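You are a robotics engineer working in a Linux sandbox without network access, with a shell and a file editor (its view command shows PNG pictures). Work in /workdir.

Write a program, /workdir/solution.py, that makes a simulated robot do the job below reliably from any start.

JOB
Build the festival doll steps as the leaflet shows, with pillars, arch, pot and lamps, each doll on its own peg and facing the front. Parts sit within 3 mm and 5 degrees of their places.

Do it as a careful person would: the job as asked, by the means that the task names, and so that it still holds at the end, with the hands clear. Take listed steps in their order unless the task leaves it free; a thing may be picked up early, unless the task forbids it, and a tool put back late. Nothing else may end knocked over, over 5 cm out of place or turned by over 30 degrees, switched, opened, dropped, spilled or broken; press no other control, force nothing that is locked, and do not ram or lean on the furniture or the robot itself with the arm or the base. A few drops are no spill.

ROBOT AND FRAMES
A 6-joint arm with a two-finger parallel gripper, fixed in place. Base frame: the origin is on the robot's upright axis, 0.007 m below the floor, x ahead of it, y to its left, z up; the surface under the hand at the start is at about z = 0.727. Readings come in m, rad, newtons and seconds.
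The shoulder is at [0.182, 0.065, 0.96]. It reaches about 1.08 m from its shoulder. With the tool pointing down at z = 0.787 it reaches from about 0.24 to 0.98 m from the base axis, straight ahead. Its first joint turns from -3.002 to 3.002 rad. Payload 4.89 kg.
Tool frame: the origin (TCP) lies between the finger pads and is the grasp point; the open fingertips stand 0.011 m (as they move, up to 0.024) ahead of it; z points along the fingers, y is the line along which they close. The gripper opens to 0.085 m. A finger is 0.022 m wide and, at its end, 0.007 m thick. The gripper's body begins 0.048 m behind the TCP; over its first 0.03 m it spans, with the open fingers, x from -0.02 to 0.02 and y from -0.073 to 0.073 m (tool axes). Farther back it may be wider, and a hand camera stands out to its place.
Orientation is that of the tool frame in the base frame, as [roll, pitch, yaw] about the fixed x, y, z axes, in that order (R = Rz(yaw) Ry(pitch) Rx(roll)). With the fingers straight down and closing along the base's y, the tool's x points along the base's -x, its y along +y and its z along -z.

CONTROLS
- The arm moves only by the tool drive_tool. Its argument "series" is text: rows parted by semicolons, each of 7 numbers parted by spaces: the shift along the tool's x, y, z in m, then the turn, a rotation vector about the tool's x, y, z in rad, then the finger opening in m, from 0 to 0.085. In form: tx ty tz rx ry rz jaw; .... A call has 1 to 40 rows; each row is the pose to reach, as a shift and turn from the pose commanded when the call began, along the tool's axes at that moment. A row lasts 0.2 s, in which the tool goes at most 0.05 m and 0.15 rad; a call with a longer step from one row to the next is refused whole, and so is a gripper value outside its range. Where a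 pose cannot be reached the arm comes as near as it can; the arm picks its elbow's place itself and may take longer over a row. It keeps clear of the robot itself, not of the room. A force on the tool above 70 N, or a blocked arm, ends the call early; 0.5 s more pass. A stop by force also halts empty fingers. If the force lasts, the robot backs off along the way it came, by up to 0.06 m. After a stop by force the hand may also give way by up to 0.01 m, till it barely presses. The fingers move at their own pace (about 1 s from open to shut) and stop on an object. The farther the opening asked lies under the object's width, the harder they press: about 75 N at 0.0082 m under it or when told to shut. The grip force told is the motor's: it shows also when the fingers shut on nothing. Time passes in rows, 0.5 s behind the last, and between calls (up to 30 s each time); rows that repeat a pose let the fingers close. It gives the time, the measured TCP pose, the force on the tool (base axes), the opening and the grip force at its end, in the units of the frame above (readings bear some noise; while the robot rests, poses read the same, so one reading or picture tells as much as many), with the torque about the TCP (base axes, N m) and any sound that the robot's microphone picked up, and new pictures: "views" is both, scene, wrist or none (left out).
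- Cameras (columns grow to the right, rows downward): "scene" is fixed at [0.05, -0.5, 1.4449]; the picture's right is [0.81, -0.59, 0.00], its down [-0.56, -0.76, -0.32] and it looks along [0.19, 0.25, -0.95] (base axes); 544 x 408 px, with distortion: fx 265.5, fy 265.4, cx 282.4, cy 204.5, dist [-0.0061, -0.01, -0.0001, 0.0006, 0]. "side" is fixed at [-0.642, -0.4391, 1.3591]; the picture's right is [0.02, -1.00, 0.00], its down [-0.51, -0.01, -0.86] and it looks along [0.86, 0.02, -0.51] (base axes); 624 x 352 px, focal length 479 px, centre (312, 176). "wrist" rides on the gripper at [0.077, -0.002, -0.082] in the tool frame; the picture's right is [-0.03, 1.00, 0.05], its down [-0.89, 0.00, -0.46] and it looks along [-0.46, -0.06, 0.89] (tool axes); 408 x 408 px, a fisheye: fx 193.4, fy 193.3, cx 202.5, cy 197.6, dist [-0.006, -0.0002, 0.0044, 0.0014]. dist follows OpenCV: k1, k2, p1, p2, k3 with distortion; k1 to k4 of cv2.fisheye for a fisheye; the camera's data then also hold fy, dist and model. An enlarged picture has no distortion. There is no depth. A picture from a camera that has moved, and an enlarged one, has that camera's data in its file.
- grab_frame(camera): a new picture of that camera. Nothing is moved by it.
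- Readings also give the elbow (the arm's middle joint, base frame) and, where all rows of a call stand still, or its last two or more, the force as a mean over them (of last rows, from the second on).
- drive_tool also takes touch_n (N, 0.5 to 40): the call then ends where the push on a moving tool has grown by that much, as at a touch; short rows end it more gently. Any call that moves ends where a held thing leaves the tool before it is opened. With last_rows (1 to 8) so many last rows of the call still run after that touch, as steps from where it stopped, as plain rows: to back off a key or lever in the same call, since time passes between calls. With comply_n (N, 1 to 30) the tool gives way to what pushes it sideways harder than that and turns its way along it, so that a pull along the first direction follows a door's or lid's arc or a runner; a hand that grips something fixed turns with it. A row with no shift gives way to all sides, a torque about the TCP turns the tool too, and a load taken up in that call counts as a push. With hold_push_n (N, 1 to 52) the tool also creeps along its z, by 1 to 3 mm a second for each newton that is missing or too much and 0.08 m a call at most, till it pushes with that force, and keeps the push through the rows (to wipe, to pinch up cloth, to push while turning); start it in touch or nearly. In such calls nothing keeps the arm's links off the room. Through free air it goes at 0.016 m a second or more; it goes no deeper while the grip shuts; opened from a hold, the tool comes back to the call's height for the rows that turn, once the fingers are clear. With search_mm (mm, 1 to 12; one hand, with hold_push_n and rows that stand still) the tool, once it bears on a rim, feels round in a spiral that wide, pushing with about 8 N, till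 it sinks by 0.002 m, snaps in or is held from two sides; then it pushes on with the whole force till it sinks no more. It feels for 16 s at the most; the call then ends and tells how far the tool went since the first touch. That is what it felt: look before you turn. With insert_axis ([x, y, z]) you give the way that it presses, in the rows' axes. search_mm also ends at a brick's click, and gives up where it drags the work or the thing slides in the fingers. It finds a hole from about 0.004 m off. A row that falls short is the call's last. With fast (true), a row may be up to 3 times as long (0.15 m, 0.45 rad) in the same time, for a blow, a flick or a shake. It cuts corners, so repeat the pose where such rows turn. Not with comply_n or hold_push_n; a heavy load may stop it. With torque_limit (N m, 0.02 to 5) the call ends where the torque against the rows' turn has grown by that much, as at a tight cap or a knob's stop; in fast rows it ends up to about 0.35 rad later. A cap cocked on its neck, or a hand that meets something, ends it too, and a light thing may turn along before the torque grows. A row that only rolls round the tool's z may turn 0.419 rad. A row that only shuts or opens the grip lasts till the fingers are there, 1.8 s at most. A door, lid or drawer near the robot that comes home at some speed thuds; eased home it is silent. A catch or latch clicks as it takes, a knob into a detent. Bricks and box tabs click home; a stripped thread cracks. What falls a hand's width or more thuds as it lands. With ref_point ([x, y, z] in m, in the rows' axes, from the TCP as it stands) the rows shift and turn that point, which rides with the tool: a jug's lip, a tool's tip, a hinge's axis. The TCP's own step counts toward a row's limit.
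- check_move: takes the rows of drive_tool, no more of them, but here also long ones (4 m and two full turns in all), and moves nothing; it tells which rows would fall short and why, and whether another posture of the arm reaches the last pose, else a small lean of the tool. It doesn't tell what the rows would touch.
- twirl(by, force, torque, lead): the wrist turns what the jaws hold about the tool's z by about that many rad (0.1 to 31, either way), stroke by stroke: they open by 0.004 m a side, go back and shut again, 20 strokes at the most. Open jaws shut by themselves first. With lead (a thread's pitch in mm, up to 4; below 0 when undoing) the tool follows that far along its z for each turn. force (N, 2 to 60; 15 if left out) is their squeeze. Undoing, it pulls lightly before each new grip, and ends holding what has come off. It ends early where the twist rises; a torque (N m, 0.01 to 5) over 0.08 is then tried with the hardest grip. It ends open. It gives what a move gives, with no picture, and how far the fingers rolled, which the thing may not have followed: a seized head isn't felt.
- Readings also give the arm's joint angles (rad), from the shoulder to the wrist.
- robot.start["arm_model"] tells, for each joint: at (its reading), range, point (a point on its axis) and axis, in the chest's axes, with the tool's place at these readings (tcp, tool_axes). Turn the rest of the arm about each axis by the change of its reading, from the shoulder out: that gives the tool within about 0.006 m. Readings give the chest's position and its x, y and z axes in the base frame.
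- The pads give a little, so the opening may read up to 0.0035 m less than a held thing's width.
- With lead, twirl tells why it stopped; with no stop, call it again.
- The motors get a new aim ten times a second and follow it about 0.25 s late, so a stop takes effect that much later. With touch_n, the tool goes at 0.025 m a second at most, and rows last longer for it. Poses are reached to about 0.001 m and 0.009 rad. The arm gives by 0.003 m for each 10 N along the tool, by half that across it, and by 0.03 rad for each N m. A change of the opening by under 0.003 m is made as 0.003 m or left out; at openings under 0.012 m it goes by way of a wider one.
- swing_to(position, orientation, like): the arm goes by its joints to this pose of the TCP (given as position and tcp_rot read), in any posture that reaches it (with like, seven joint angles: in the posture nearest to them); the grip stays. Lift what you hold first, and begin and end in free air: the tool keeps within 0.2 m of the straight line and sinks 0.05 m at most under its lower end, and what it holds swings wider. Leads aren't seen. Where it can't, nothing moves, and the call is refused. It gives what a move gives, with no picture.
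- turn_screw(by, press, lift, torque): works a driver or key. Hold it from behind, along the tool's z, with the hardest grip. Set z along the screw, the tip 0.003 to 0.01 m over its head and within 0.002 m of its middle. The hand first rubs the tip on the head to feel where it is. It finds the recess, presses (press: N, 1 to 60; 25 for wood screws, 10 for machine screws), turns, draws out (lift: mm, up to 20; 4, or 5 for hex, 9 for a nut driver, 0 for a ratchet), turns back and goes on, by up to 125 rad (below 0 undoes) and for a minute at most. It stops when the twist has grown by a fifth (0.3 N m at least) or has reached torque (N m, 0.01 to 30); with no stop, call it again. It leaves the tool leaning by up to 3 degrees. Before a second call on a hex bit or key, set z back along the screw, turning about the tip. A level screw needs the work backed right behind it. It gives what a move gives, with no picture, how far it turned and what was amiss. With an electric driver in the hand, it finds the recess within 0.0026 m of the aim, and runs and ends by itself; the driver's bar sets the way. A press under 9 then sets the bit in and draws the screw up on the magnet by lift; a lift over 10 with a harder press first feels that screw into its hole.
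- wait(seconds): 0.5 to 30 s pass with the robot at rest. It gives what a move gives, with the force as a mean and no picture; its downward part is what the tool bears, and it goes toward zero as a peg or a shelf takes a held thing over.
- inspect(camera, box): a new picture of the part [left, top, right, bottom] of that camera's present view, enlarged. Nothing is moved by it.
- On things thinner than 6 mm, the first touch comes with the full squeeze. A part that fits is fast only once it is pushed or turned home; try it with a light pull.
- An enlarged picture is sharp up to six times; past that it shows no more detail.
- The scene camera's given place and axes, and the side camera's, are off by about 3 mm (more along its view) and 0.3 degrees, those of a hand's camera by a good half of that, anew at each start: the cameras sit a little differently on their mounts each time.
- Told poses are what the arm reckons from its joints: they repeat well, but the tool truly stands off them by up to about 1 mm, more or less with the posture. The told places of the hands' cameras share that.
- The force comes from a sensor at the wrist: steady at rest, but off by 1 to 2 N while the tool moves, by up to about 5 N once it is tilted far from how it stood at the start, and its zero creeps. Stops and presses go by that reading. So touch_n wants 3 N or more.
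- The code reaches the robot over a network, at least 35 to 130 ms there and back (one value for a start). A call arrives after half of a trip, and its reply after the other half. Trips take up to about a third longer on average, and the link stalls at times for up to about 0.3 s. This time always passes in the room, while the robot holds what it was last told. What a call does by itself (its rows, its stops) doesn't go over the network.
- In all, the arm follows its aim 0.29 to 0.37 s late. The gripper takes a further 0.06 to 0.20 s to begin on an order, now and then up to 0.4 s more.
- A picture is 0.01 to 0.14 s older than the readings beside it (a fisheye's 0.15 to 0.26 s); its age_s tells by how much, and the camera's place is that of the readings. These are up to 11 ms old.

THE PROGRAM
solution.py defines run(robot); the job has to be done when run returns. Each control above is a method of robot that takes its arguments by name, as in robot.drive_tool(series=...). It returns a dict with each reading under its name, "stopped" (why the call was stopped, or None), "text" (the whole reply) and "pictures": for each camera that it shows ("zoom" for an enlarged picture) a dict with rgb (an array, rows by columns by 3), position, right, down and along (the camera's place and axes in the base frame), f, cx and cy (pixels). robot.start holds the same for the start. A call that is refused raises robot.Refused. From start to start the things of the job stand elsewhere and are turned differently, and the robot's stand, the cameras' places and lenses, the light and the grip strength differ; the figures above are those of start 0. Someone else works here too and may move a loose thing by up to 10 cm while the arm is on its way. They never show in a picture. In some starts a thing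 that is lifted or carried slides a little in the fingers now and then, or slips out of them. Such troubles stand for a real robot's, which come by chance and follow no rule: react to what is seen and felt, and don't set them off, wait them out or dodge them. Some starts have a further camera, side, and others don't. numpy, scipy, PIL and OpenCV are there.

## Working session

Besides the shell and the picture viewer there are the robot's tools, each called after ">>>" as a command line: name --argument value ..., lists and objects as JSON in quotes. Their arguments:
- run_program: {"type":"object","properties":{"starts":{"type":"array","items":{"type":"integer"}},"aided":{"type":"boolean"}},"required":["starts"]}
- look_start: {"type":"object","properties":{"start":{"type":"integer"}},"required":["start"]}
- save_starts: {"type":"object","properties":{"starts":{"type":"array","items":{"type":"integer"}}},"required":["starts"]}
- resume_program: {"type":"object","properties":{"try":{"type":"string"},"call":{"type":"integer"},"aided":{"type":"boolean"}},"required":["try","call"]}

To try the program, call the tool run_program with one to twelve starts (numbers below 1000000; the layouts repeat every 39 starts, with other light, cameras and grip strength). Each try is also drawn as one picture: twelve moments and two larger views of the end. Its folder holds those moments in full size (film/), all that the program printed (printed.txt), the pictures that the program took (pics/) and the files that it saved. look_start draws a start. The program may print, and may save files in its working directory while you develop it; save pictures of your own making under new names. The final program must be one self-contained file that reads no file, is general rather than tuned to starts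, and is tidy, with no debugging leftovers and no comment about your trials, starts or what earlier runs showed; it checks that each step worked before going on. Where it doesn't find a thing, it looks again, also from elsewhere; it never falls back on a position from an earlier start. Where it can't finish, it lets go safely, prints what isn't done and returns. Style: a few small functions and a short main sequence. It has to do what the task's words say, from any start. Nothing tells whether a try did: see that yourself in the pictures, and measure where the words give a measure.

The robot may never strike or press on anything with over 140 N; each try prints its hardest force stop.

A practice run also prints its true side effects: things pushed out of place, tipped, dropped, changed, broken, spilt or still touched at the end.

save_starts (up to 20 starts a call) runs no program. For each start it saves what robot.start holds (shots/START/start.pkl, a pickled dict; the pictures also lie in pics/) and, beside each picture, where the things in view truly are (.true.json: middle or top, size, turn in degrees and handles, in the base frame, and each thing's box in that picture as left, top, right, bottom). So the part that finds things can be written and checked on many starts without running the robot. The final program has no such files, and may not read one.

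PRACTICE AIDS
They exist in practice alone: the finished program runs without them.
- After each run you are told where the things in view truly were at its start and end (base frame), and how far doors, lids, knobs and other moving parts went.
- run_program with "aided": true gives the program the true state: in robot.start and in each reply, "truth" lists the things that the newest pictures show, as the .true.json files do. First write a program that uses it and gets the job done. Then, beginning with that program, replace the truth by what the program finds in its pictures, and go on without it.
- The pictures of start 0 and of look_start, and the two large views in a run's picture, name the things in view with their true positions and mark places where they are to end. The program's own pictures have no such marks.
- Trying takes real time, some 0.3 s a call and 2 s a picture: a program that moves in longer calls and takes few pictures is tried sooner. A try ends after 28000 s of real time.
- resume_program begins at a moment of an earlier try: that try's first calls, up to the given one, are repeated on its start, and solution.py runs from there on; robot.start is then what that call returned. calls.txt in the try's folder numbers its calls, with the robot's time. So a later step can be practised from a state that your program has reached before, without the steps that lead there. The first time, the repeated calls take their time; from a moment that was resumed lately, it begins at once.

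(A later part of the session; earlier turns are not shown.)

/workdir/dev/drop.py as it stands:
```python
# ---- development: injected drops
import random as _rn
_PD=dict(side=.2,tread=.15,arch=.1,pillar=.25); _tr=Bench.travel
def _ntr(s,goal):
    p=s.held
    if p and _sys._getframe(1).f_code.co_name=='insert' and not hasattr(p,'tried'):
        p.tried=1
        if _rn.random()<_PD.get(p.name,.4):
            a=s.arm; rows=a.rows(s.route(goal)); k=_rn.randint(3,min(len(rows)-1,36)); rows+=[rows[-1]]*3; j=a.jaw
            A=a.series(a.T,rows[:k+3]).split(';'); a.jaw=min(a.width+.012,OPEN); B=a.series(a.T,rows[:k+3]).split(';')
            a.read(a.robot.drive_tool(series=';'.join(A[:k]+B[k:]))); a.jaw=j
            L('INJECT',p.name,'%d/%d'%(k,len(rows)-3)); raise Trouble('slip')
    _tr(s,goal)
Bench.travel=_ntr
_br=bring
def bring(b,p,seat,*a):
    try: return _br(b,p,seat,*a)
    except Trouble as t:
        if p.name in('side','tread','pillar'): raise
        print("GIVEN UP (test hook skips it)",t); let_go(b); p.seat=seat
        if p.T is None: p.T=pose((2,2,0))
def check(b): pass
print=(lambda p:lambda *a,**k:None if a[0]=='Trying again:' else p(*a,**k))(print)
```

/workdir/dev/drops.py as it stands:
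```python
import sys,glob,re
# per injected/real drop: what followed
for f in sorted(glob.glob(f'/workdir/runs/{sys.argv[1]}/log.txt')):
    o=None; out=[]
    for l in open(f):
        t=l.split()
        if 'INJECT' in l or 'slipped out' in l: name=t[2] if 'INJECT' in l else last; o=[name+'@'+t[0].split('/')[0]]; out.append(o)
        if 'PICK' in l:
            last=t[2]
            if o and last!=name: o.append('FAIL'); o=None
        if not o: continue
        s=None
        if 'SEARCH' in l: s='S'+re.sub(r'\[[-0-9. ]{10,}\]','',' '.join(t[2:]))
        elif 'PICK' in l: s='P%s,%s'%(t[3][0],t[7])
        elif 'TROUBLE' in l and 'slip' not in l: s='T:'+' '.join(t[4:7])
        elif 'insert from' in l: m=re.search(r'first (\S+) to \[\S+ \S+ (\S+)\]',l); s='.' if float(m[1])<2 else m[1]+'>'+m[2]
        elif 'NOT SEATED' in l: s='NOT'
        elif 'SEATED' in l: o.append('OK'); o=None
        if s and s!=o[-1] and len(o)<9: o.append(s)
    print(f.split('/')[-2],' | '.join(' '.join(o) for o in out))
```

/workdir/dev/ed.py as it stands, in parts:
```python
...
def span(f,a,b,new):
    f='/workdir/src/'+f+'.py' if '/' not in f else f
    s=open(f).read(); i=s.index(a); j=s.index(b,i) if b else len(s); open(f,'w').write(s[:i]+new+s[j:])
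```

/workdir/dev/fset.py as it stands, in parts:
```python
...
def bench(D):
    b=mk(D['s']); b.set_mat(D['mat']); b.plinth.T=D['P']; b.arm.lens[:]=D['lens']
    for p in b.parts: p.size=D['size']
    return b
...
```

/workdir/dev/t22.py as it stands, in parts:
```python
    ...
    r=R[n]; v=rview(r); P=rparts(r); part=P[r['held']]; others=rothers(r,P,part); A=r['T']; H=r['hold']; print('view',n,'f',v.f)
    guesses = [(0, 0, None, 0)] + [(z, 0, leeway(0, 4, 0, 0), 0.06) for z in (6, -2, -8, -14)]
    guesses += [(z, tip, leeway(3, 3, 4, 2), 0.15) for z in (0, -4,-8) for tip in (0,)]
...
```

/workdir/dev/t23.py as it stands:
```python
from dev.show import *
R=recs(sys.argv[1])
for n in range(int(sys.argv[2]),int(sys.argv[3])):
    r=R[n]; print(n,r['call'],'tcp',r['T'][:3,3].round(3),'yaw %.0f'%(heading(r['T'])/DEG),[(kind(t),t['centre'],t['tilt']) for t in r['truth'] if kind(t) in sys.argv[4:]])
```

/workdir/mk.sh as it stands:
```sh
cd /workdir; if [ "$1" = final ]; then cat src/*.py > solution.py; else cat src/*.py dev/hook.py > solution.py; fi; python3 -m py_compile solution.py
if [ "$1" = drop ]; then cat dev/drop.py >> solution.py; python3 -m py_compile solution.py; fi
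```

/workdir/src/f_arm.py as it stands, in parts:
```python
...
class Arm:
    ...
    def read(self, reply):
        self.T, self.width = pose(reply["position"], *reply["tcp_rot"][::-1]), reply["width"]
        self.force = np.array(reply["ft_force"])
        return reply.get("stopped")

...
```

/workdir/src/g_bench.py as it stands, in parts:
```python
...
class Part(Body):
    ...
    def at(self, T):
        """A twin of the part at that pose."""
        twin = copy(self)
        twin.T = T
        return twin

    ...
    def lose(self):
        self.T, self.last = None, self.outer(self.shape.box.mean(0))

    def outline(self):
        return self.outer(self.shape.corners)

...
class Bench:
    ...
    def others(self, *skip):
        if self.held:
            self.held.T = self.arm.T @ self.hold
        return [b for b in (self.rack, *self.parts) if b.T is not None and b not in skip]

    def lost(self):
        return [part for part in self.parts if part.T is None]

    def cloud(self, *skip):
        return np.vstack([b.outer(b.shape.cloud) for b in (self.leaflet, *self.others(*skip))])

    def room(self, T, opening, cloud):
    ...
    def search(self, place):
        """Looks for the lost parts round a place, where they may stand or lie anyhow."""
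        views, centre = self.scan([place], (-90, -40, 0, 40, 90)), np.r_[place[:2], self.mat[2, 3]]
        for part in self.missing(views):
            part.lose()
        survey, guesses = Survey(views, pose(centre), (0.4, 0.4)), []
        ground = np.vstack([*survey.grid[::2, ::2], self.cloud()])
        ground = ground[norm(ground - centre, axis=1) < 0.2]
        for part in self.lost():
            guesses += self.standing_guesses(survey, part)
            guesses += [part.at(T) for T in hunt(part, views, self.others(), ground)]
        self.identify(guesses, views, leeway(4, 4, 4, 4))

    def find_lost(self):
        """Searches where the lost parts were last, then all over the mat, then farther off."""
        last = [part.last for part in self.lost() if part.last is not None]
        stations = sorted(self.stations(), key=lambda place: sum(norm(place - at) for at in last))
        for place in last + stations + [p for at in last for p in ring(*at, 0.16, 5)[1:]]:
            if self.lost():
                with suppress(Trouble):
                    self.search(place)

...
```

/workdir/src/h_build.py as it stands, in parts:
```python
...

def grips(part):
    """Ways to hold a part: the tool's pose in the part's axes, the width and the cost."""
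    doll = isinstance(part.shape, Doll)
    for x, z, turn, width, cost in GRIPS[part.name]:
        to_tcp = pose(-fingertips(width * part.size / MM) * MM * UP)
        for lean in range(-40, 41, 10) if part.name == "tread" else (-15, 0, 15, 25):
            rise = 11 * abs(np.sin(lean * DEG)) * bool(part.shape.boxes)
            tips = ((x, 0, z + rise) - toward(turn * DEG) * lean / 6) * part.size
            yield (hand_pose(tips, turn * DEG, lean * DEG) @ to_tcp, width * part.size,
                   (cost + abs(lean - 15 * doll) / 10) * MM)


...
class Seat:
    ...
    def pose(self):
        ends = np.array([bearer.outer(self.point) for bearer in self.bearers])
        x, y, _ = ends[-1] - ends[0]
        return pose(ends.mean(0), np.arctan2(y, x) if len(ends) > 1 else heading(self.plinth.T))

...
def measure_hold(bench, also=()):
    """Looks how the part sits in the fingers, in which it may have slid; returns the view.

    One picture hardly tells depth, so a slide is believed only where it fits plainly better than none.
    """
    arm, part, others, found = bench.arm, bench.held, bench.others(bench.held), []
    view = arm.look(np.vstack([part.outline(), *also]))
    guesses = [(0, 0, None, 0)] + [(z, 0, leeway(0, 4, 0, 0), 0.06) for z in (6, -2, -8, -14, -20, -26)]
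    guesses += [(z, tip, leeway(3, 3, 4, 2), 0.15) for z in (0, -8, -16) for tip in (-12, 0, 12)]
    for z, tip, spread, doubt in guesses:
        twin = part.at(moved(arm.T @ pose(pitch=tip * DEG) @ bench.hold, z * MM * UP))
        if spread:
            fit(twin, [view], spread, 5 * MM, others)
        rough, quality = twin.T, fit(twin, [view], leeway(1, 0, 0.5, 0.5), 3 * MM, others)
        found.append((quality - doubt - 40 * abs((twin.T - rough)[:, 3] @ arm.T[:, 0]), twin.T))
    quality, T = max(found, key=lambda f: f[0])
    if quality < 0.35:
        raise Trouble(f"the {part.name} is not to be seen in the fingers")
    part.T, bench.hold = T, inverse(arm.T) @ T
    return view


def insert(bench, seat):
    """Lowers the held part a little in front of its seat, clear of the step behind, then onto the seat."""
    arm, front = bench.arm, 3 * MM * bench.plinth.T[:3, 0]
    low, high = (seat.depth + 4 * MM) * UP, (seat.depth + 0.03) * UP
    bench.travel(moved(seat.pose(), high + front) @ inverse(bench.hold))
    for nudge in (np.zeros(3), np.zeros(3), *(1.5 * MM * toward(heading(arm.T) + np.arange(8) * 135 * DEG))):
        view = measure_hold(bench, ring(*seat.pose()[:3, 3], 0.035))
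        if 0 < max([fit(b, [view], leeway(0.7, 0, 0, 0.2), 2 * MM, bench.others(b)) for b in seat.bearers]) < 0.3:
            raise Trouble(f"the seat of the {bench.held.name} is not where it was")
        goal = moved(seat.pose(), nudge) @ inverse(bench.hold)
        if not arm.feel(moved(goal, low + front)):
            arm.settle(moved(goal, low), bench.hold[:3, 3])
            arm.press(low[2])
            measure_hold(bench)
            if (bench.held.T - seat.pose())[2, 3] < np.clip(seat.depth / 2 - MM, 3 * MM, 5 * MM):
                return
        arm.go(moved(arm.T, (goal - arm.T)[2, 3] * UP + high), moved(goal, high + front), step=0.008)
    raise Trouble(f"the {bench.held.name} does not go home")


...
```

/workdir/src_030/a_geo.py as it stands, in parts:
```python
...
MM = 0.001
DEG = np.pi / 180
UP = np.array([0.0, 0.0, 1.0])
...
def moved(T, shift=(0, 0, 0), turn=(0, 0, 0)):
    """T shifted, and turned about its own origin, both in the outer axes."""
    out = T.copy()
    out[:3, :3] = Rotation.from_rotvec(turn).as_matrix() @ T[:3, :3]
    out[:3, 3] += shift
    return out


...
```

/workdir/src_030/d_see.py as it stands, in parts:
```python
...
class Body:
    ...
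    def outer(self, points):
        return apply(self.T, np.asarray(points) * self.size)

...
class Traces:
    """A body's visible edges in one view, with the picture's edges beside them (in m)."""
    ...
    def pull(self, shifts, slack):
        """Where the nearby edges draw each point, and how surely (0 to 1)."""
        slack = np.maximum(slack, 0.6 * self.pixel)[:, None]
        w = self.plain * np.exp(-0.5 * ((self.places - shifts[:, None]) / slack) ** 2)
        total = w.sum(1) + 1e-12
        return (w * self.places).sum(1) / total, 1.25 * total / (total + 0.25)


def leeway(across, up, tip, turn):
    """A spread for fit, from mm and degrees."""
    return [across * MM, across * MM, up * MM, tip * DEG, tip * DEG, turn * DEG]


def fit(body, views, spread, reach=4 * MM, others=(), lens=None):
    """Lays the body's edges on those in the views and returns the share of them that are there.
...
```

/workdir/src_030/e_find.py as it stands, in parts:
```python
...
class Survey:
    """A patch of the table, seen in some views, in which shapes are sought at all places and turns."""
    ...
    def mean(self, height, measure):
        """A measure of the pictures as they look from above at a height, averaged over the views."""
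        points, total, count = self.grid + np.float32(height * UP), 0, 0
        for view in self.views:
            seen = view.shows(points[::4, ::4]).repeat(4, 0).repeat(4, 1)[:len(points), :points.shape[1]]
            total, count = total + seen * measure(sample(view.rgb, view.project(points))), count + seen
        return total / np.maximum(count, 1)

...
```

```bash
cd /workdir && cat > dev/e41.py <<'EOF'
from dev.ed import *
sub('d_see','''def leeway(''','''def agreement(body, view, others):
    """The share of the body's edges that the view shows, in which edges of a rare direction count more."""
    traces = Traces(body, view, others, MM)
    if len(traces.points) < 25:
        return 0.0
    weights = (1 + ((traces.normal @ traces.normal.T) ** 8).sum(1)) ** -0.5
    return np.average(traces.pull(np.zeros(len(weights)), 0.25 * MM)[1], weights=weights)


def leeway(''')
span('h_build','    guesses = [(0, 0, None, 0)]','    quality, T = max(found','''    for z, tip, spread, doubt in SLIDES:
        twin = part.at(moved(arm.T @ pose(pitch=tip * DEG) @ bench.hold, z * MM * UP))
        if spread:
            fit(twin, [view], spread, 5 * MM, others)
        rough = twin.T
        fit(twin, [view], leeway(1, 0, 0.5, 0.5), 3 * MM, others)
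        cost = doubt / (2 if part.name == "arch" else 1) + 40 * abs((twin.T - rough)[:, 3] @ arm.T[:, 0])
        found.append((agreement(twin, view, others) - cost, twin.T))
''')
sub('h_build','''

def grips(part):''','''
SLIDES = [  # how a held part may have moved: its rise and tip, the spread about them, and how doubtful that is
    (0, 0, None, 0),
    *((z, 0, leeway(0, 4, 0, 0), 0.06) for z in (6, -2, -8, -14, -20, -26)),
    *((z, tip, leeway(1, 3, 2, 0.5), 0.08) for z in (0, -5) for tip in (-6, -3, 0, 3, 6)),
    *((z, tip, leeway(3, 3, 4, 2), 0.15) for z in (0, -8, -16) for tip in (-12, 0, 12))]


def grips(part):''')
sub('h_build','''            if (bench.held.T - seat.pose())[2, 3] < np.clip(seat.depth / 2 - MM, 3 * MM, 5 * MM):
''','''            proud = (bench.held.outline() - bench.held.at(seat.pose()).outline())[:, 2].max()
            if proud < np.clip(seat.depth / 2 - 0.5 * MM, 3 * MM, 5 * MM):
''')
sub('g_bench','self.T, self.last = None, self.outer(self.shape.box.mean(0))','self.T, self.last = None, self.at(self.T)')
sub('g_bench','''    def cloud(self, *skip):
        return np.vstack([b.outer(b.shape.cloud) for b in (self.leaflet, *self.others(*skip))])
''','''    def last_seen(self):
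        return [part.last for part in self.lost() if part.last]

    def cloud(self, *skip):
        """Points on all that is to be kept clear of; a lost part may still be near where it was."""
        return np.vstack([b.outer(b.shape.cloud) for b in (self.leaflet, *self.others(*skip), *self.last_seen())])
''')
sub('g_bench','last = [part.last for part in self.lost() if part.last is not None]','last = [part.outline().mean(0) for part in self.last_seen()]')
sub('g_bench','''        survey, guesses = Survey(views, pose(centre), (0.4, 0.4)), []
''','''        survey = Survey(views, pose(centre), (0.4, 0.4))
        guesses = [p.at(moved(p.T, -fall * MM * UP)) for p in self.last_seen() for fall in range(0, 61, 5)]
''')
s=open('dev/drop.py').read()
s=s.replace("arch=.1","arch=.7").replace("k=_rn.randint(3,min(len(rows)-1,36));","k=len(rows) if p.name=='arch' else _rn.randint(3,min(len(rows)-1,18));")
open('dev/drop.py','w').write(s)
EOF
python3 -m dev.e41 && sh mk.sh drop; grep -h -o "stopped in row [0-9]*: the held thing left\|slipped out of the fingers.*" runs/0[0-2]*/log.txt runs/032*/log.txt | paste - - | awk '{print $4,$NF}' | sed 's/drive<go<//;s/<.*//' | tr '\n' ' '
```

```text
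26: left 10: travel 9: travel 14: travel 23: travel 8: travel 9: travel 7: pick 12: travel 7: travel 8: pick 
```

>>> run_program --starts '[162,161,163,164,166,169]' --aided true

```text
start 162: the program ran to its end; ended at 2170 s after 1305 calls; force stops 0; side effects: golu white was dropped, not set down; picture: runs/033_start162/film.png
truly, at the start (base frame, m): doll steps plinth middle [0.354, -0.387, 0.739], turned -137.0 degrees; white stepped side middle [0.508, -0.299, 0.799], turned 39.0 degrees; white stepped side middle [0.545, -0.268, 0.799], turned 39.0 degrees; red tread middle [0.048, -0.392, 0.742], turned 47.0 degrees; red tread middle [0.102, -0.456, 0.742], turned 55.0 degrees; red tread middle [0.144, -0.546, 0.742], turned 47.0 degrees; gold pillar middle [0.38, -0.174, 0.773], turned 40.0 degrees; gold pillar middle [0.434, -0.116, 0.773], turned -119.0 degrees; green arch middle [0.184, -0.618, 0.748], turned 57.0 degrees; white doll middle [0.654, -0.141, 0.75], turned -24.0 degrees; orange doll middle [0.489, -0.059, 0.753], turned -25.0 degrees; purple doll middle [0.65, -0.232, 0.75], turned -85.0 degrees; blue doll middle [0.517, -0.133, 0.755], turned -32.0 degrees; pink doll middle [0.525, 0.001, 0.754], turned -59.0 degrees; yellow doll middle [0.617, -0.168, 0.755], turned -49.0 degrees; red doll middle [0.475, -0.125, 0.759], turned -157.0 degrees
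truly, at the end (base frame, m): doll steps plinth middle [0.354, -0.387, 0.739], turned -137.0 degrees; white stepped side middle [0.298, -0.462, 0.804], turned -137.0 degrees; white stepped side middle [0.433, -0.337, 0.804], turned -137.0 degrees; red tread middle [0.332, -0.364, 0.781], turned 43.0 degrees; red tread middle [0.365, -0.399, 0.82], turned 43.0 degrees; red tread middle [0.398, -0.435, 0.859], turned 43.0 degrees; gold pillar middle [0.331, -0.497, 0.907], turned 0.0 degrees; gold pillar middle [0.465, -0.372, 0.907], turned -135.0 degrees; green arch middle [0.399, -0.435, 0.967], turned 43.0 degrees; white doll middle [0.376, -0.341, 0.794], turned 88.0 degrees; orange doll middle [0.332, -0.364, 0.809], turned -137.0 degrees; purple doll middle [0.293, -0.399, 0.806], turned -137.0 degrees; blue doll middle [0.405, -0.363, 0.85], turned -137.0 degrees; pink doll middle [0.365, -0.399, 0.848], turned -137.0 degrees; yellow doll middle [0.326, -0.435, 0.85], turned -137.0 degrees; red doll middle [0.437, -0.399, 0.892], turned -137.0 degrees
GIVEN UP (test hook skips it) there is no room to take the white
The doll steps are built.
real 2781 s, cpu 603 s, 283 views

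start 161: the program ran to its end; ended at 2439 s after 1501 calls; force stops 0; side effects: none; picture: runs/033_start161/film.png
truly, at the start (base frame, m): doll steps plinth middle [0.408, -0.429, 0.738], turned -133.0 degrees; white stepped side middle [0.54, -0.329, 0.798], turned 50.0 degrees; white stepped side middle [0.571, -0.292, 0.798], turned 50.0 degrees; red tread middle [0.062, -0.549, 0.741], turned 71.0 degrees; red tread middle [0.174, -0.556, 0.742], turned 51.0 degrees; red tread middle [0.228, -0.625, 0.742], turned 50.0 degrees; gold pillar middle [0.419, -0.242, 0.773], turned -122.0 degrees; gold pillar middle [0.42, -0.182, 0.773], turned 13.0 degrees; green arch middle [0.285, -0.661, 0.748], turned -127.0 degrees; white doll middle [0.475, -0.06, 0.749], turned -158.0 degrees; orange doll middle [0.529, -0.127, 0.752], turned 22.0 degrees; purple doll middle [0.564, -0.103, 0.749], turned 170.0 degrees; blue doll middle [0.516, -0.024, 0.755], turned 55.0 degrees; pink doll middle [0.638, -0.294, 0.753], turned -111.0 degrees; yellow doll middle [0.652, -0.157, 0.755], turned -59.0 degrees; red doll middle [0.503, -0.173, 0.758], turned 116.0 degrees
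truly, at the end (base frame, m): doll steps plinth middle [0.408, -0.43, 0.738], turned -133.0 degrees; white stepped side middle [0.357, -0.509, 0.804], turned -133.0 degrees; white stepped side middle [0.484, -0.374, 0.804], turned -133.0 degrees; red tread middle [0.421, -0.442, 0.82], turned 47.0 degrees; red tread middle [0.385, -0.408, 0.781], turned 47.0 degrees; red tread middle [0.456, -0.475, 0.859], turned 47.0 degrees; gold pillar middle [0.393, -0.542, 0.907], turned -168.0 degrees; gold pillar middle [0.519, -0.408, 0.907], turned 4.0 degrees; green arch middle [0.31, -0.354, 0.744], turned -126.0 degrees; white doll middle [0.422, -0.369, 0.806], turned -133.0 degrees; orange doll middle [0.385, -0.407, 0.809], turned -133.0 degrees; purple doll middle [0.348, -0.446, 0.806], turned -133.0 degrees; blue doll middle [0.457, -0.404, 0.85], turned -133.0 degrees; pink doll middle [0.419, -0.536, 0.754], turned -99.0 degrees; yellow doll middle [0.383, -0.481, 0.85], turned -133.0 degrees; red doll middle [0.493, -0.436, 0.892], turned -133.0 degrees
GIVEN UP (test hook skips it) there is no room to take the arch
GIVEN UP (test hook skips it) there is no room to take the pink
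The doll steps are built.
real 2856 s, cpu 434 s, 333 views

start 163: the program ran to its end; ended at 596 s after 317 calls; force stops 0; side effects: none; picture: runs/033_start163/film.png
truly, at the start (base frame, m): doll steps plinth middle [0.42, -0.211, 0.747], turned -124.0 degrees; white stepped side middle [0.544, -0.136, 0.804], turned 52.0 degrees; white stepped side middle [0.573, -0.099, 0.804], turned 52.0 degrees; red tread middle [0.152, -0.34, 0.75], turned 46.0 degrees; red tread middle [0.214, -0.377, 0.75], turned 46.0 degrees; red tread middle [0.267, -0.437, 0.75], turned 34.0 degrees; gold pillar middle [0.439, -0.037, 0.779], turned 6.0 degrees; gold pillar middle [0.437, 0.005, 0.779], turned 24.0 degrees; green arch middle [0.327, -0.482, 0.756], turned 52.0 degrees; white doll middle [0.5, 0.136, 0.757], turned 54.0 degrees; orange doll middle [0.47, 0.092, 0.76], turned 77.0 degrees; purple doll middle [0.456, 0.052, 0.757], turned 176.0 degrees; blue doll middle [0.633, 0.049, 0.762], turned 32.0 degrees; pink doll middle [0.673, -0.032, 0.761], turned 135.0 degrees; yellow doll middle [0.511, 0.019, 0.762], turned 36.0 degrees; red doll middle [0.647, -0.074, 0.766], turned 172.0 degrees
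truly, at the end (base frame, m): doll steps plinth middle [0.421, -0.211, 0.747], turned -124.0 degrees; white stepped side middle [0.384, -0.293, 0.81], turned -124.0 degrees; white stepped side middle [0.484, -0.148, 0.81], turned -124.0 degrees; red tread middle [0.399, -0.211, 0.812], turned 56.0 degrees; red tread middle [0.214, -0.377, 0.75], turned 46.0 degrees; red tread middle [0.396, -0.194, 0.787], turned 56.0 degrees; gold pillar middle [0.439, -0.037, 0.779], turned 6.0 degrees; gold pillar middle [0.437, 0.005, 0.779], turned 24.0 degrees; green arch middle [0.327, -0.482, 0.756], turned 52.0 degrees; white doll middle [0.5, 0.136, 0.757], turned 54.0 degrees; orange doll middle [0.47, 0.092, 0.76], turned 77.0 degrees; purple doll middle [0.456, 0.052, 0.757], turned 176.0 degrees; blue doll middle [0.633, 0.049, 0.762], turned 32.0 degrees; pink doll middle [0.673, -0.032, 0.761], turned 135.0 degrees; yellow doll middle [0.511, 0.019, 0.762], turned 36.0 degrees; red doll middle [0.647, -0.074, 0.766], turned 172.0 degrees
Not finished: the tread is not where it was. Not in place: tread, tread, arch, pillar, pillar, lamp, lamp, pot, red, green, blue, yellow, pink, orange, white, purple
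real 724 s, cpu 159 s, 86 views

start 164: the program ran to its end; ended at 422 s after 248 calls; force stops 0; side effects: golu tread0 was dropped, not set down; picture: runs/033_start164/film.png
truly, at the start (base frame, m): doll steps plinth middle [0.415, -0.379, 0.736], turned -148.0 degrees; white stepped side middle [0.56, -0.301, 0.795], turned 50.0 degrees; white stepped side middle [0.591, -0.265, 0.795], turned 50.0 degrees; red tread middle [0.141, -0.494, 0.74], turned -130.0 degrees; red tread middle [0.198, -0.531, 0.74], turned 49.0 degrees; red tread middle [0.247, -0.581, 0.74], turned 50.0 degrees; gold pillar middle [0.454, -0.208, 0.77], turned -64.0 degrees; gold pillar middle [0.44, -0.163, 0.77], turned 73.0 degrees; green arch middle [0.297, -0.652, 0.745], turned 71.0 degrees; white doll middle [0.525, -0.009, 0.747], turned -21.0 degrees; orange doll middle [0.516, -0.075, 0.75], turned 20.0 degrees; purple doll middle [0.594, -0.054, 0.747], turned -118.0 degrees; blue doll middle [0.567, -0.134, 0.752], turned -69.0 degrees; pink doll middle [0.613, -0.224, 0.751], turned 126.0 degrees; yellow doll middle [0.526, -0.167, 0.752], turned -90.0 degrees; red doll middle [0.48, -0.11, 0.756], turned 27.0 degrees
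truly, at the end (base frame, m): doll steps plinth middle [0.415, -0.379, 0.736], turned -148.0 degrees; white stepped side middle [0.347, -0.441, 0.8], turned -148.0 degrees; white stepped side middle [0.501, -0.345, 0.8], turned -148.0 degrees; red tread middle [0.35, -0.263, 0.732], turned -145.0 degrees; red tread middle [0.398, -0.353, 0.778], turned 32.0 degrees; red tread middle [0.247, -0.581, 0.74], turned 50.0 degrees; gold pillar middle [0.454, -0.208, 0.77], turned -64.0 degrees; gold pillar middle [0.44, -0.163, 0.77], turned 73.0 degrees; green arch middle [0.297, -0.652, 0.745], turned 71.0 degrees; white doll middle [0.525, -0.009, 0.747], turned -21.0 degrees; orange doll middle [0.516, -0.075, 0.75], turned 20.0 degrees; purple doll middle [0.594, -0.054, 0.747], turned -118.0 degrees; blue doll middle [0.567, -0.134, 0.752], turned -69.0 degrees; pink doll middle [0.613, -0.224, 0.751], turned 126.0 degrees; yellow doll middle [0.526, -0.167, 0.752], turned -90.0 degrees; red doll middle [0.48, -0.11, 0.756], turned 27.0 degrees
Not finished: there is no room to take the tread. Not in place: tread, tread, arch, pillar, pillar, lamp, lamp, pot, red, green, blue, yellow, pink, orange, white, purple
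real 521 s, cpu 85 s, 64 views

start 166: the program ran to its end; ended at 3296 s after 1702 calls; force stops 0; side effects: the hand isn't clear of golu purple; picture: runs/033_start166/film.png
truly, at the start (base frame, m): doll steps plinth middle [0.319, -0.326, 0.75], turned -151.0 degrees; white stepped side middle [0.462, -0.256, 0.808], turned 47.0 degrees; white stepped side middle [0.493, -0.221, 0.808], turned 47.0 degrees; red tread middle [0.038, -0.43, 0.753], turned 47.0 degrees; red tread middle [0.092, -0.48, 0.753], turned -129.0 degrees; red tread middle [0.131, -0.53, 0.753], turned 49.0 degrees; gold pillar middle [0.358, -0.148, 0.783], turned -36.0 degrees; gold pillar middle [0.367, -0.079, 0.783], turned -77.0 degrees; green arch middle [0.21, -0.589, 0.759], turned 47.0 degrees; white doll middle [0.5, -0.024, 0.76], turned 25.0 degrees; orange doll middle [0.436, 0.017, 0.763], turned 114.0 degrees; purple doll middle [0.465, -0.067, 0.76], turned -72.0 degrees; blue doll middle [0.529, -0.116, 0.765], turned 77.0 degrees; pink doll middle [0.48, -0.165, 0.764], turned 167.0 degrees; yellow doll middle [0.567, -0.071, 0.765], turned -128.0 degrees; red doll middle [0.387, -0.048, 0.769], turned -142.0 degrees
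truly, at the end (base frame, m): doll steps plinth middle [0.319, -0.326, 0.75], turned -151.0 degrees; white stepped side middle [0.249, -0.384, 0.814], turned -151.0 degrees; white stepped side middle [0.406, -0.297, 0.814], turned -151.0 degrees; red tread middle [0.304, -0.299, 0.791], turned 29.0 degrees; red tread middle [0.327, -0.34, 0.829], turned -151.0 degrees; red tread middle [0.35, -0.382, 0.867], turned 29.0 degrees; gold pillar middle [0.272, -0.425, 0.913], turned -52.0 degrees; gold pillar middle [0.429, -0.338, 0.913], turned -95.0 degrees; green arch middle [0.254, -0.208, 0.745], turned 42.0 degrees; white doll middle [0.561, -0.084, 0.749], turned -86.0 degrees; orange doll middle [0.436, 0.017, 0.763], turned 114.0 degrees; purple doll middle [0.109, -0.376, 0.749], turned -46.0 degrees; blue doll middle [0.372, -0.314, 0.858], turned -153.0 degrees; pink doll middle [0.327, -0.339, 0.857], turned -151.0 degrees; yellow doll middle [0.282, -0.364, 0.858], turned -152.0 degrees; red doll middle [0.395, -0.356, 0.899], turned -151.0 degrees
GIVEN UP (test hook skips it) the pot was not found
GIVEN UP (test hook skips it) there is no room to take the arch
GIVEN UP (test hook skips it) the part slipped out of the fingers
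GIVEN UP (test hook skips it) the purple is not in the fingers
Not finished: the part slipped out of the fingers. Not in place: lamp, lamp, orange, purple
real 4217 s, cpu 1280 s, 403 views

start 169: the program ran to its end; ended at 2414 s after 1417 calls; force stops 0; side effects: none; picture: runs/033_start169/film.png
truly, at the start (base frame, m): doll steps plinth middle [0.467, -0.293, 0.749], turned -127.0 degrees; white stepped side middle [0.607, -0.213, 0.81], turned 44.0 degrees; white stepped side middle [0.642, -0.179, 0.81], turned 44.0 degrees; red tread middle [0.156, -0.37, 0.753], turned 44.0 degrees; red tread middle [0.213, -0.411, 0.753], turned 47.0 degrees; red tread middle [0.257, -0.456, 0.753], turned 48.0 degrees; gold pillar middle [0.486, -0.109, 0.784], turned -173.0 degrees; gold pillar middle [0.507, -0.062, 0.784], turned -119.0 degrees; green arch middle [0.304, -0.535, 0.759], turned 42.0 degrees; white doll middle [0.652, 0.038, 0.76], turned -170.0 degrees; orange doll middle [0.594, 0.074, 0.763], turned 124.0 degrees; purple doll middle [0.561, 0.045, 0.76], turned -64.0 degrees; blue doll middle [0.715, -0.042, 0.765], turned 90.0 degrees; pink doll middle [0.733, -0.176, 0.764], turned 1.0 degrees; yellow doll middle [0.697, -0.11, 0.765], turned -54.0 degrees; red doll middle [0.628, -0.039, 0.769], turned 18.0 degrees
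truly, at the end (base frame, m): doll steps plinth middle [0.467, -0.293, 0.749], turned -127.0 degrees; white stepped side middle [0.425, -0.378, 0.816], turned -127.0 degrees; white stepped side middle [0.538, -0.229, 0.816], turned -128.0 degrees; red tread middle [0.442, -0.274, 0.792], turned 53.0 degrees; red tread middle [0.482, -0.303, 0.832], turned 53.0 degrees; red tread middle [0.52, -0.333, 0.871], turned 53.0 degrees; gold pillar middle [0.464, -0.407, 0.92], turned 171.0 degrees; gold pillar middle [0.577, -0.259, 0.92], turned -130.0 degrees; green arch middle [0.521, -0.333, 0.981], turned 53.0 degrees; white doll middle [0.475, -0.231, 0.817], turned -127.0 degrees; orange doll middle [0.442, -0.274, 0.82], turned -127.0 degrees; purple doll middle [0.409, -0.316, 0.817], turned -127.0 degrees; blue doll middle [0.794, -0.12, 0.747], turned -69.0 degrees; pink doll middle [0.482, -0.303, 0.861], turned -127.0 degrees; yellow doll middle [0.449, -0.346, 0.862], turned -127.0 degrees; red doll middle [0.553, -0.29, 0.905], turned -127.0 degrees
GIVEN UP (test hook skips it) there is no free way
The doll steps are built.
real 2939 s, cpu 476 s, 322 views
```

```bash
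cd /workdir && sh mk.sh; python3 dev/drops.py '033*' | cut -c1-420
```

```text
033_start161 side@107 S[31] side tilt 95 m1.98 Pb,68 9.6>0.3 OK | pot@280 S[70] pot tilt 102 m1.69 Pt,-90 Pt,90 Pb,68 . OK | pillar@626 S[118] pillar tilt 0 m2.49 Pb,-0 . OK | pillar@702 S[136] pillar tilt 0 m1.94 Pb,-0 . OK | arch@779 S[154] arch tilt 62 m2.01 T:no room to FAIL | pink@872 S[177] pink? S[182] pink? S[187] pink? S[192] pink? S[197] pink? S[202] pink? S[207] pink? S[212] pink? FAIL | blue@1101 S[242] b
033_start162 tread@139 S[38] tread tilt 1 m1.71 Pb,30 . OK | red@371 S[92] red tilt 75 m1.76 Pt,-43 Pb,15 . OK | arch@579 S[139] arch tilt 0 m1.63 OK | white@771 S[183] white tilt 102 m2.47 NOT Pt,0 T:met something on NOT T:no room to NOT T:no room to FAIL | purple@909 S[216] purple tilt 102 m1.69 Pt,-65 Pt,-90 Pt,-56 Pb,-0 . OK
033_start163 tread@172 S[45] tread? S[50] tread tilt 163 m1.21 T:is not where S[59] tread? S[64] tread tilt 163 m1.20 T:is not where S[73] tread? S[78] tread tilt 163 m1.17
033_start164 tread@172 S[45] tread tilt 0 m1.44 T:no room to
033_start166 side@107 S[31] side tilt 90 m2.14 Pb,68 . OK | tread@248 S[63] tread tilt 2 m1.73 Pb,-0 25.2>-0.7 OK | pot@326 S[81] pot? S[86] pot? S[91] pot? S[96] pot? S[101] pot? S[106] pot? S[111] pot? S[116] pot? FAIL | arch@650 S[166] arch tilt 95 m1.33 T:no room to FAIL | pink@743 S[189] pink tilt 97 m1.61 Pt,90 Pt,-0 Pt,-68 Pt,-56 Pb,-15 2.9>2.9 NOT OK | yellow@1048 S[254] yellow tilt 0 m2.16 NOT Pb,15 . OK | w
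033_start169 red@269 S[66] red tilt 112 m1.66 Pt,90 T:is not where S[83] red tilt 95 m1.39 Pt,-68 Pb,15 . OK | pink@623 S[145] pink tilt 0 m3.14 Pb,15 . OK | blue@701 S[163] blue tilt 96 m1.81 Pt,-0 Pt,-68 T:no free way Pt,-68 T:no free way Pt,-68 T:no free way FAIL | yellow@942 S[212] yellow tilt 1 m2.52 Pb,25 . OK | purple@1052 S[237] purple tilt 102 m1.20 Pt,43 Pb,-0 . NOT Pb,-0 . OK | orange@1191 S[268] orange ti
```

```bash
cd /workdir && python3 dev/drops.py '033*' | cut -c420-1300; grep -E "INJECT" runs/033*/log.txt | awk '{print $3,$4}' | tr '\n' ';'; ./py dev/t23.py 033_start163 45 46 tread;  ./py dev/t23.py 033_start164 46 47 tread; ./py dev/t23.py 033_start161 177 178 pink arch; python3 -m dev.show 033_start163 52n 55 >/dev/null; cp v/a.png v/a1.png; python3 -m dev.show 033_start164 47n 53n; cp v/a.png v/a2.png; python3 -m dev.show 033_start162 191n 192n;  cp v/a.png v/b.png; python3 -m dev.show 033_start161 162n 163n; python3 -c "
import cv2,numpy as np
a=[cv2.imread('v/%s.png'%n) for n in ('a1','a2','b','a')]
cv2.imwrite('v/a.png',np.vstack([np.hstack(a[:2]),np.hstack(a[2:])]))"
```

```text
blue tilt 1 m2.30 Pb,15 . OK | orange@1295 S[286] orange tilt 98 m1.74 Pt,-56 Pb,15 . OK | lamp@1441 S[319] lamp tilt 1 m2.78 Pb,-0 . OK



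white@1126 S[272] white tilt 103 m2.77 Pt,90 Pt,-90 | white@1225 S[295] white tilt 103 m3.18 Pt,-90 | white@1284 S[310] white tilt 103 m3.39 Pt,-90 | white@1426 FAIL | purple@1447 S[345] purple tilt 104 m1.89 Pt,-90 Pt,68 | purple@1544 S[368] purple tilt 103 m1.89 Pt,-0 T:is not in Pt,-0 T:is not in Pt,0 T:is not in | purple@1698
ilt 0 m2.95 Pb,15 T:is not in T:is not where S[283] orange tilt 0 m2.63 Pb,15 . OK | lamp@1325 S[301] lamp tilt 1 m2.44 Pb,-0 . OK
side 16/27;pot 11/14;pillar 5/12;pillar 4/13;arch 16/16;pink 12/15;blue 15/28;orange 16/24;lamp 12/17;red 8/13;arch 16/16;white 13/19;purple 17/18;tread 10/13;tread 11/13;side 8/25;pot 4/14;arch 13/13;pink 10/11;yellow 11/16;white 10/27;purple 9/14;red 8/23;pink 3/20;blue 6/24;yellow 3/19;purple 8/17;orange 5/18;lamp 6/10;45 179 tcp [ 0.468 -0.162  1.003] yaw 52 [('tread', [0.399, -0.211, 0.812], 67), ('tread', [0.214, -0.377, 0.75], 0), ('tread', [0.396, -0.194, 0.787], 0)]
46 182 tcp [ 0.412 -0.323  0.993] yaw 98 [('tread', [0.35, -0.263, 0.732], 0), ('tread', [0.398, -0.353, 0.778], 0), ('tread', [0.247, -0.581, 0.74], 0)]
177 879 tcp [ 0.464 -0.391  0.994] yaw 50 [('arch', [0.31, -0.354, 0.744], 62), ('pink', [0.419, -0.536, 0.754], 96)]
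```

View /workdir/v/a.png

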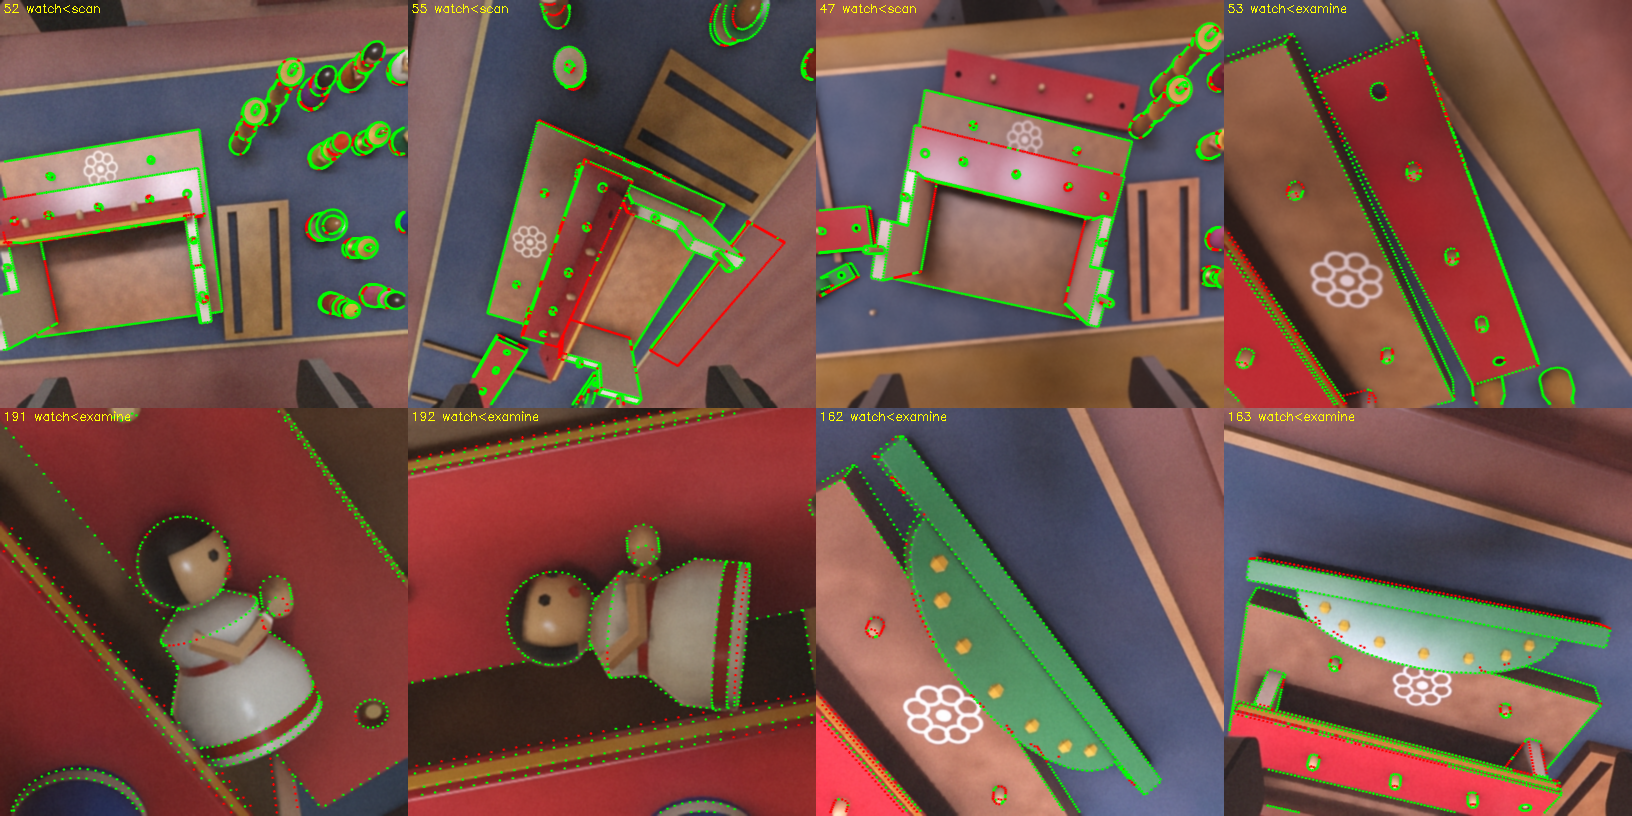

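```bash
cd /workdir && awk -F/ '$1>=1126 && $1<=1703' runs/033_start166/log.txt | grep -E "PICK|width|TROUBLE|hold|feel|! " | cut -c1-125 | head -60; echo; awk -F/ '$1>=701 && $1<=830' runs/033_start169/log.txt | grep -E "PICK|width|TROUBLE|hold|feel|! " | cut -c1-125; python3 -m dev.show 033_start166 80r 81 83 85 282 286 290 377 378 388 389r 403r
```

```text
1126/2022 TROUBLE slip _ntr<insert<bring<bring<put
1178/2103 PICK white turn_aside yaw -90 lean 90 [0 -16 11] room 0.6
1186/2155   width 30.1
1189/2161   hold white [287] q0 0.87 qz 0.84 qf 0.88 final q0.87 [0.0 -0.2 0.0] [-0.0 -0.2 0.5]
1191/2167   feel set_down -22.0 went [-0.2 0.2 -11.1] F [-0.1 0.2 0.7]
1217/2196 PICK white turn_aside yaw 90 lean -90 [-0 -16 11] room 2.9
1225/2249   ! drive_tool {'stopped': 'stopped in row 8: the held thing left the tool; the commanded pose is now the measured 
1225/2249 TROUBLE the part slipped out of the fingers drive<go<pick<pick<turn_aside
1277/2328 PICK white turn_aside yaw 90 lean -90 [-0 -16 11] room 3.1
1284/2379   ! drive_tool {'stopped': 'stopped in row 6: the held thing left the tool; the commanded pose is now the measured 
1284/2379 TROUBLE the part slipped out of the fingers drive<go<pick<pick<turn_aside
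1336/2460 PICK white turn_aside yaw 90 lean -90 [-0 -16 11] room 3.2
1343/2513   width 29.8
1346/2515   hold white [325] q0 0.85 qz 0.87 qf 0.87 final q0.85 [0.0 0.3 1.2] [-0.0 0.2 -0.4]
1348/2522   feel set_down -22.0 went [0.2 -0.1 -11.7] F [-0.3 0.3 0.3]
1374/2553 PICK white turn_aside yaw 90 lean -90 [-0 -16 11] room 1.9
1383/2608   width 29.8
1386/2610   hold white [333] q0 0.87 qz 0.88 qf 0.88 final q0.87 [0.0 0.0 1.3] [-0.0 0.2 -0.1]
1388/2617   feel set_down -22.0 went [0.1 0.0 -11.6] F [0.6 -0.2 0.5]
1418/2662 PICK white turn_aside yaw 90 lean -90 [-0 -16 11] room 2.7
1426/2716   ! drive_tool {'stopped': 'stopped in row 8: the held thing left the tool; the commanded pose is now the measured 
1426/2716 TROUBLE the part slipped out of the fingers drive<go<pick<pick<turn_aside
1438/2728 PICK purple bring yaw 0 lean -0 [0 0 28] room 4.6
1445/2745   width 30.1
1447/2748 TROUBLE slip _ntr<insert<bring<bring<put
1499/2826 PICK purple turn_aside yaw 90 lean -90 [-0 -16 11] room 1.5
1506/2874   width 30.1
1509/2880   hold purple [360] q0 0.80 qz 0.85 qf 0.87 final q0.80 [-0.0 0.6 0.4] [-0.0 0.4 -0.8]
1511/2886   feel set_down -22.0 went [-0.1 -0.4 -11.1] F [-0.2 0.2 2.7]
1537/2915 PICK purple turn_aside yaw 90 lean 68 [0 20 19] room 2.0
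1544/2963   ! drive_tool {'stopped': 'stopped in row 4: the held thing left the tool; the commanded pose is now the measured 
1544/2963 TROUBLE the part slipped out of the fingers drive<go<pick<pick<turn_aside
1596/3043 PICK purple turn_aside yaw -168 lean -0 [-4 19 23] room 3.3
1601/3086   feel pick -94.2 went [6.0 5.3 -91.2] F [0.8 0.4 1.7]
1603/3089 TROUBLE the purple is not in the fingers pick<pick<turn_aside<bring<bring
1640/3136 PICK purple turn_aside yaw -168 lean -0 [-3 16 23] room 1.1
1645/3180   feel pick -97.2 went [3.9 4.9 -91.7] F [0.4 0.9 2.0]
1647/3184 TROUBLE the purple is not in the fingers pick<pick<turn_aside<bring<bring
1687/3238 PICK purple turn_aside yaw -170 lean 0 [-3 16 23] room 0.9
1692/3281   feel pick -96.7 went [4.9 4.3 -92.1] F [-0.2 -0.1 0.6]
1694/3285 TROUBLE the purple is not in the fingers pick<pick<turn_aside<bring<bring
1698/3290   ! drive_tool {'stopped': 'stopped in row 3: the held thing left the tool; the commanded pose is now the measured 
1698/3290 TROUBLE the part slipped out of the fingers drive<go<release<let_go<bring

701/1206 TROUBLE slip _ntr<insert<bring<bring<put
754/1289 PICK blue turn_aside yaw 142 lean -0 [11 14 29] room 0.8
761/1341   width 59.3
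764/1345   hold blue [178] q0 0.58 qz 0.74 qf 0.86 final q0.86 [0.5 -1.2 0.2] [0.7 0.0 0.1]
766/1352   feel set_down -22.0 went [0.5 0.8 -12.6] F [0.3 0.0 0.5]
791/1384 PICK blue turn_aside yaw 150 lean -68 [18 -10 20] room 4.3
800/1410   width 25.6
801/1410   ! check_move {'would fall short': 'row 16, 17, 18, 19, 20, 21 (row 16: joint 3 at its end (1 is at the shoulder); 
802/1410   ! check_move {'would fall short': 'row 14, 15, 16, 17, 18, 19, 20, 21, 22, 23, 24, 25 (row 14: joint 3 at its end 
803/1410   ! check_move {'would fall short': 'row 11, 12, 13, 14, 15, 16, 17, 18, 19, 20, 21, 22, 23, 24, 25 (row 11: joint 3
804/1410   ! check_move {'would fall short': 'row 8, 9, 10, 11, 12, 13, 14, 15, 16, 17, 18, 19, 20, 21, 22, 23, 24, 25 (row 8
804/1410 TROUBLE there is no free way travel<_ntr<set_down<turn_aside<bring
808/1418   hold blue [186] q0 0.91 qz 0.80 qf 0.92 final q0.91 [-0.2 -0.2 -0.6] [0.2 0.5 0.4]
810/1424   feel set_down -22.0 went [-0.2 -0.1 -11.0] F [0.3 -0.1 0.3]
```

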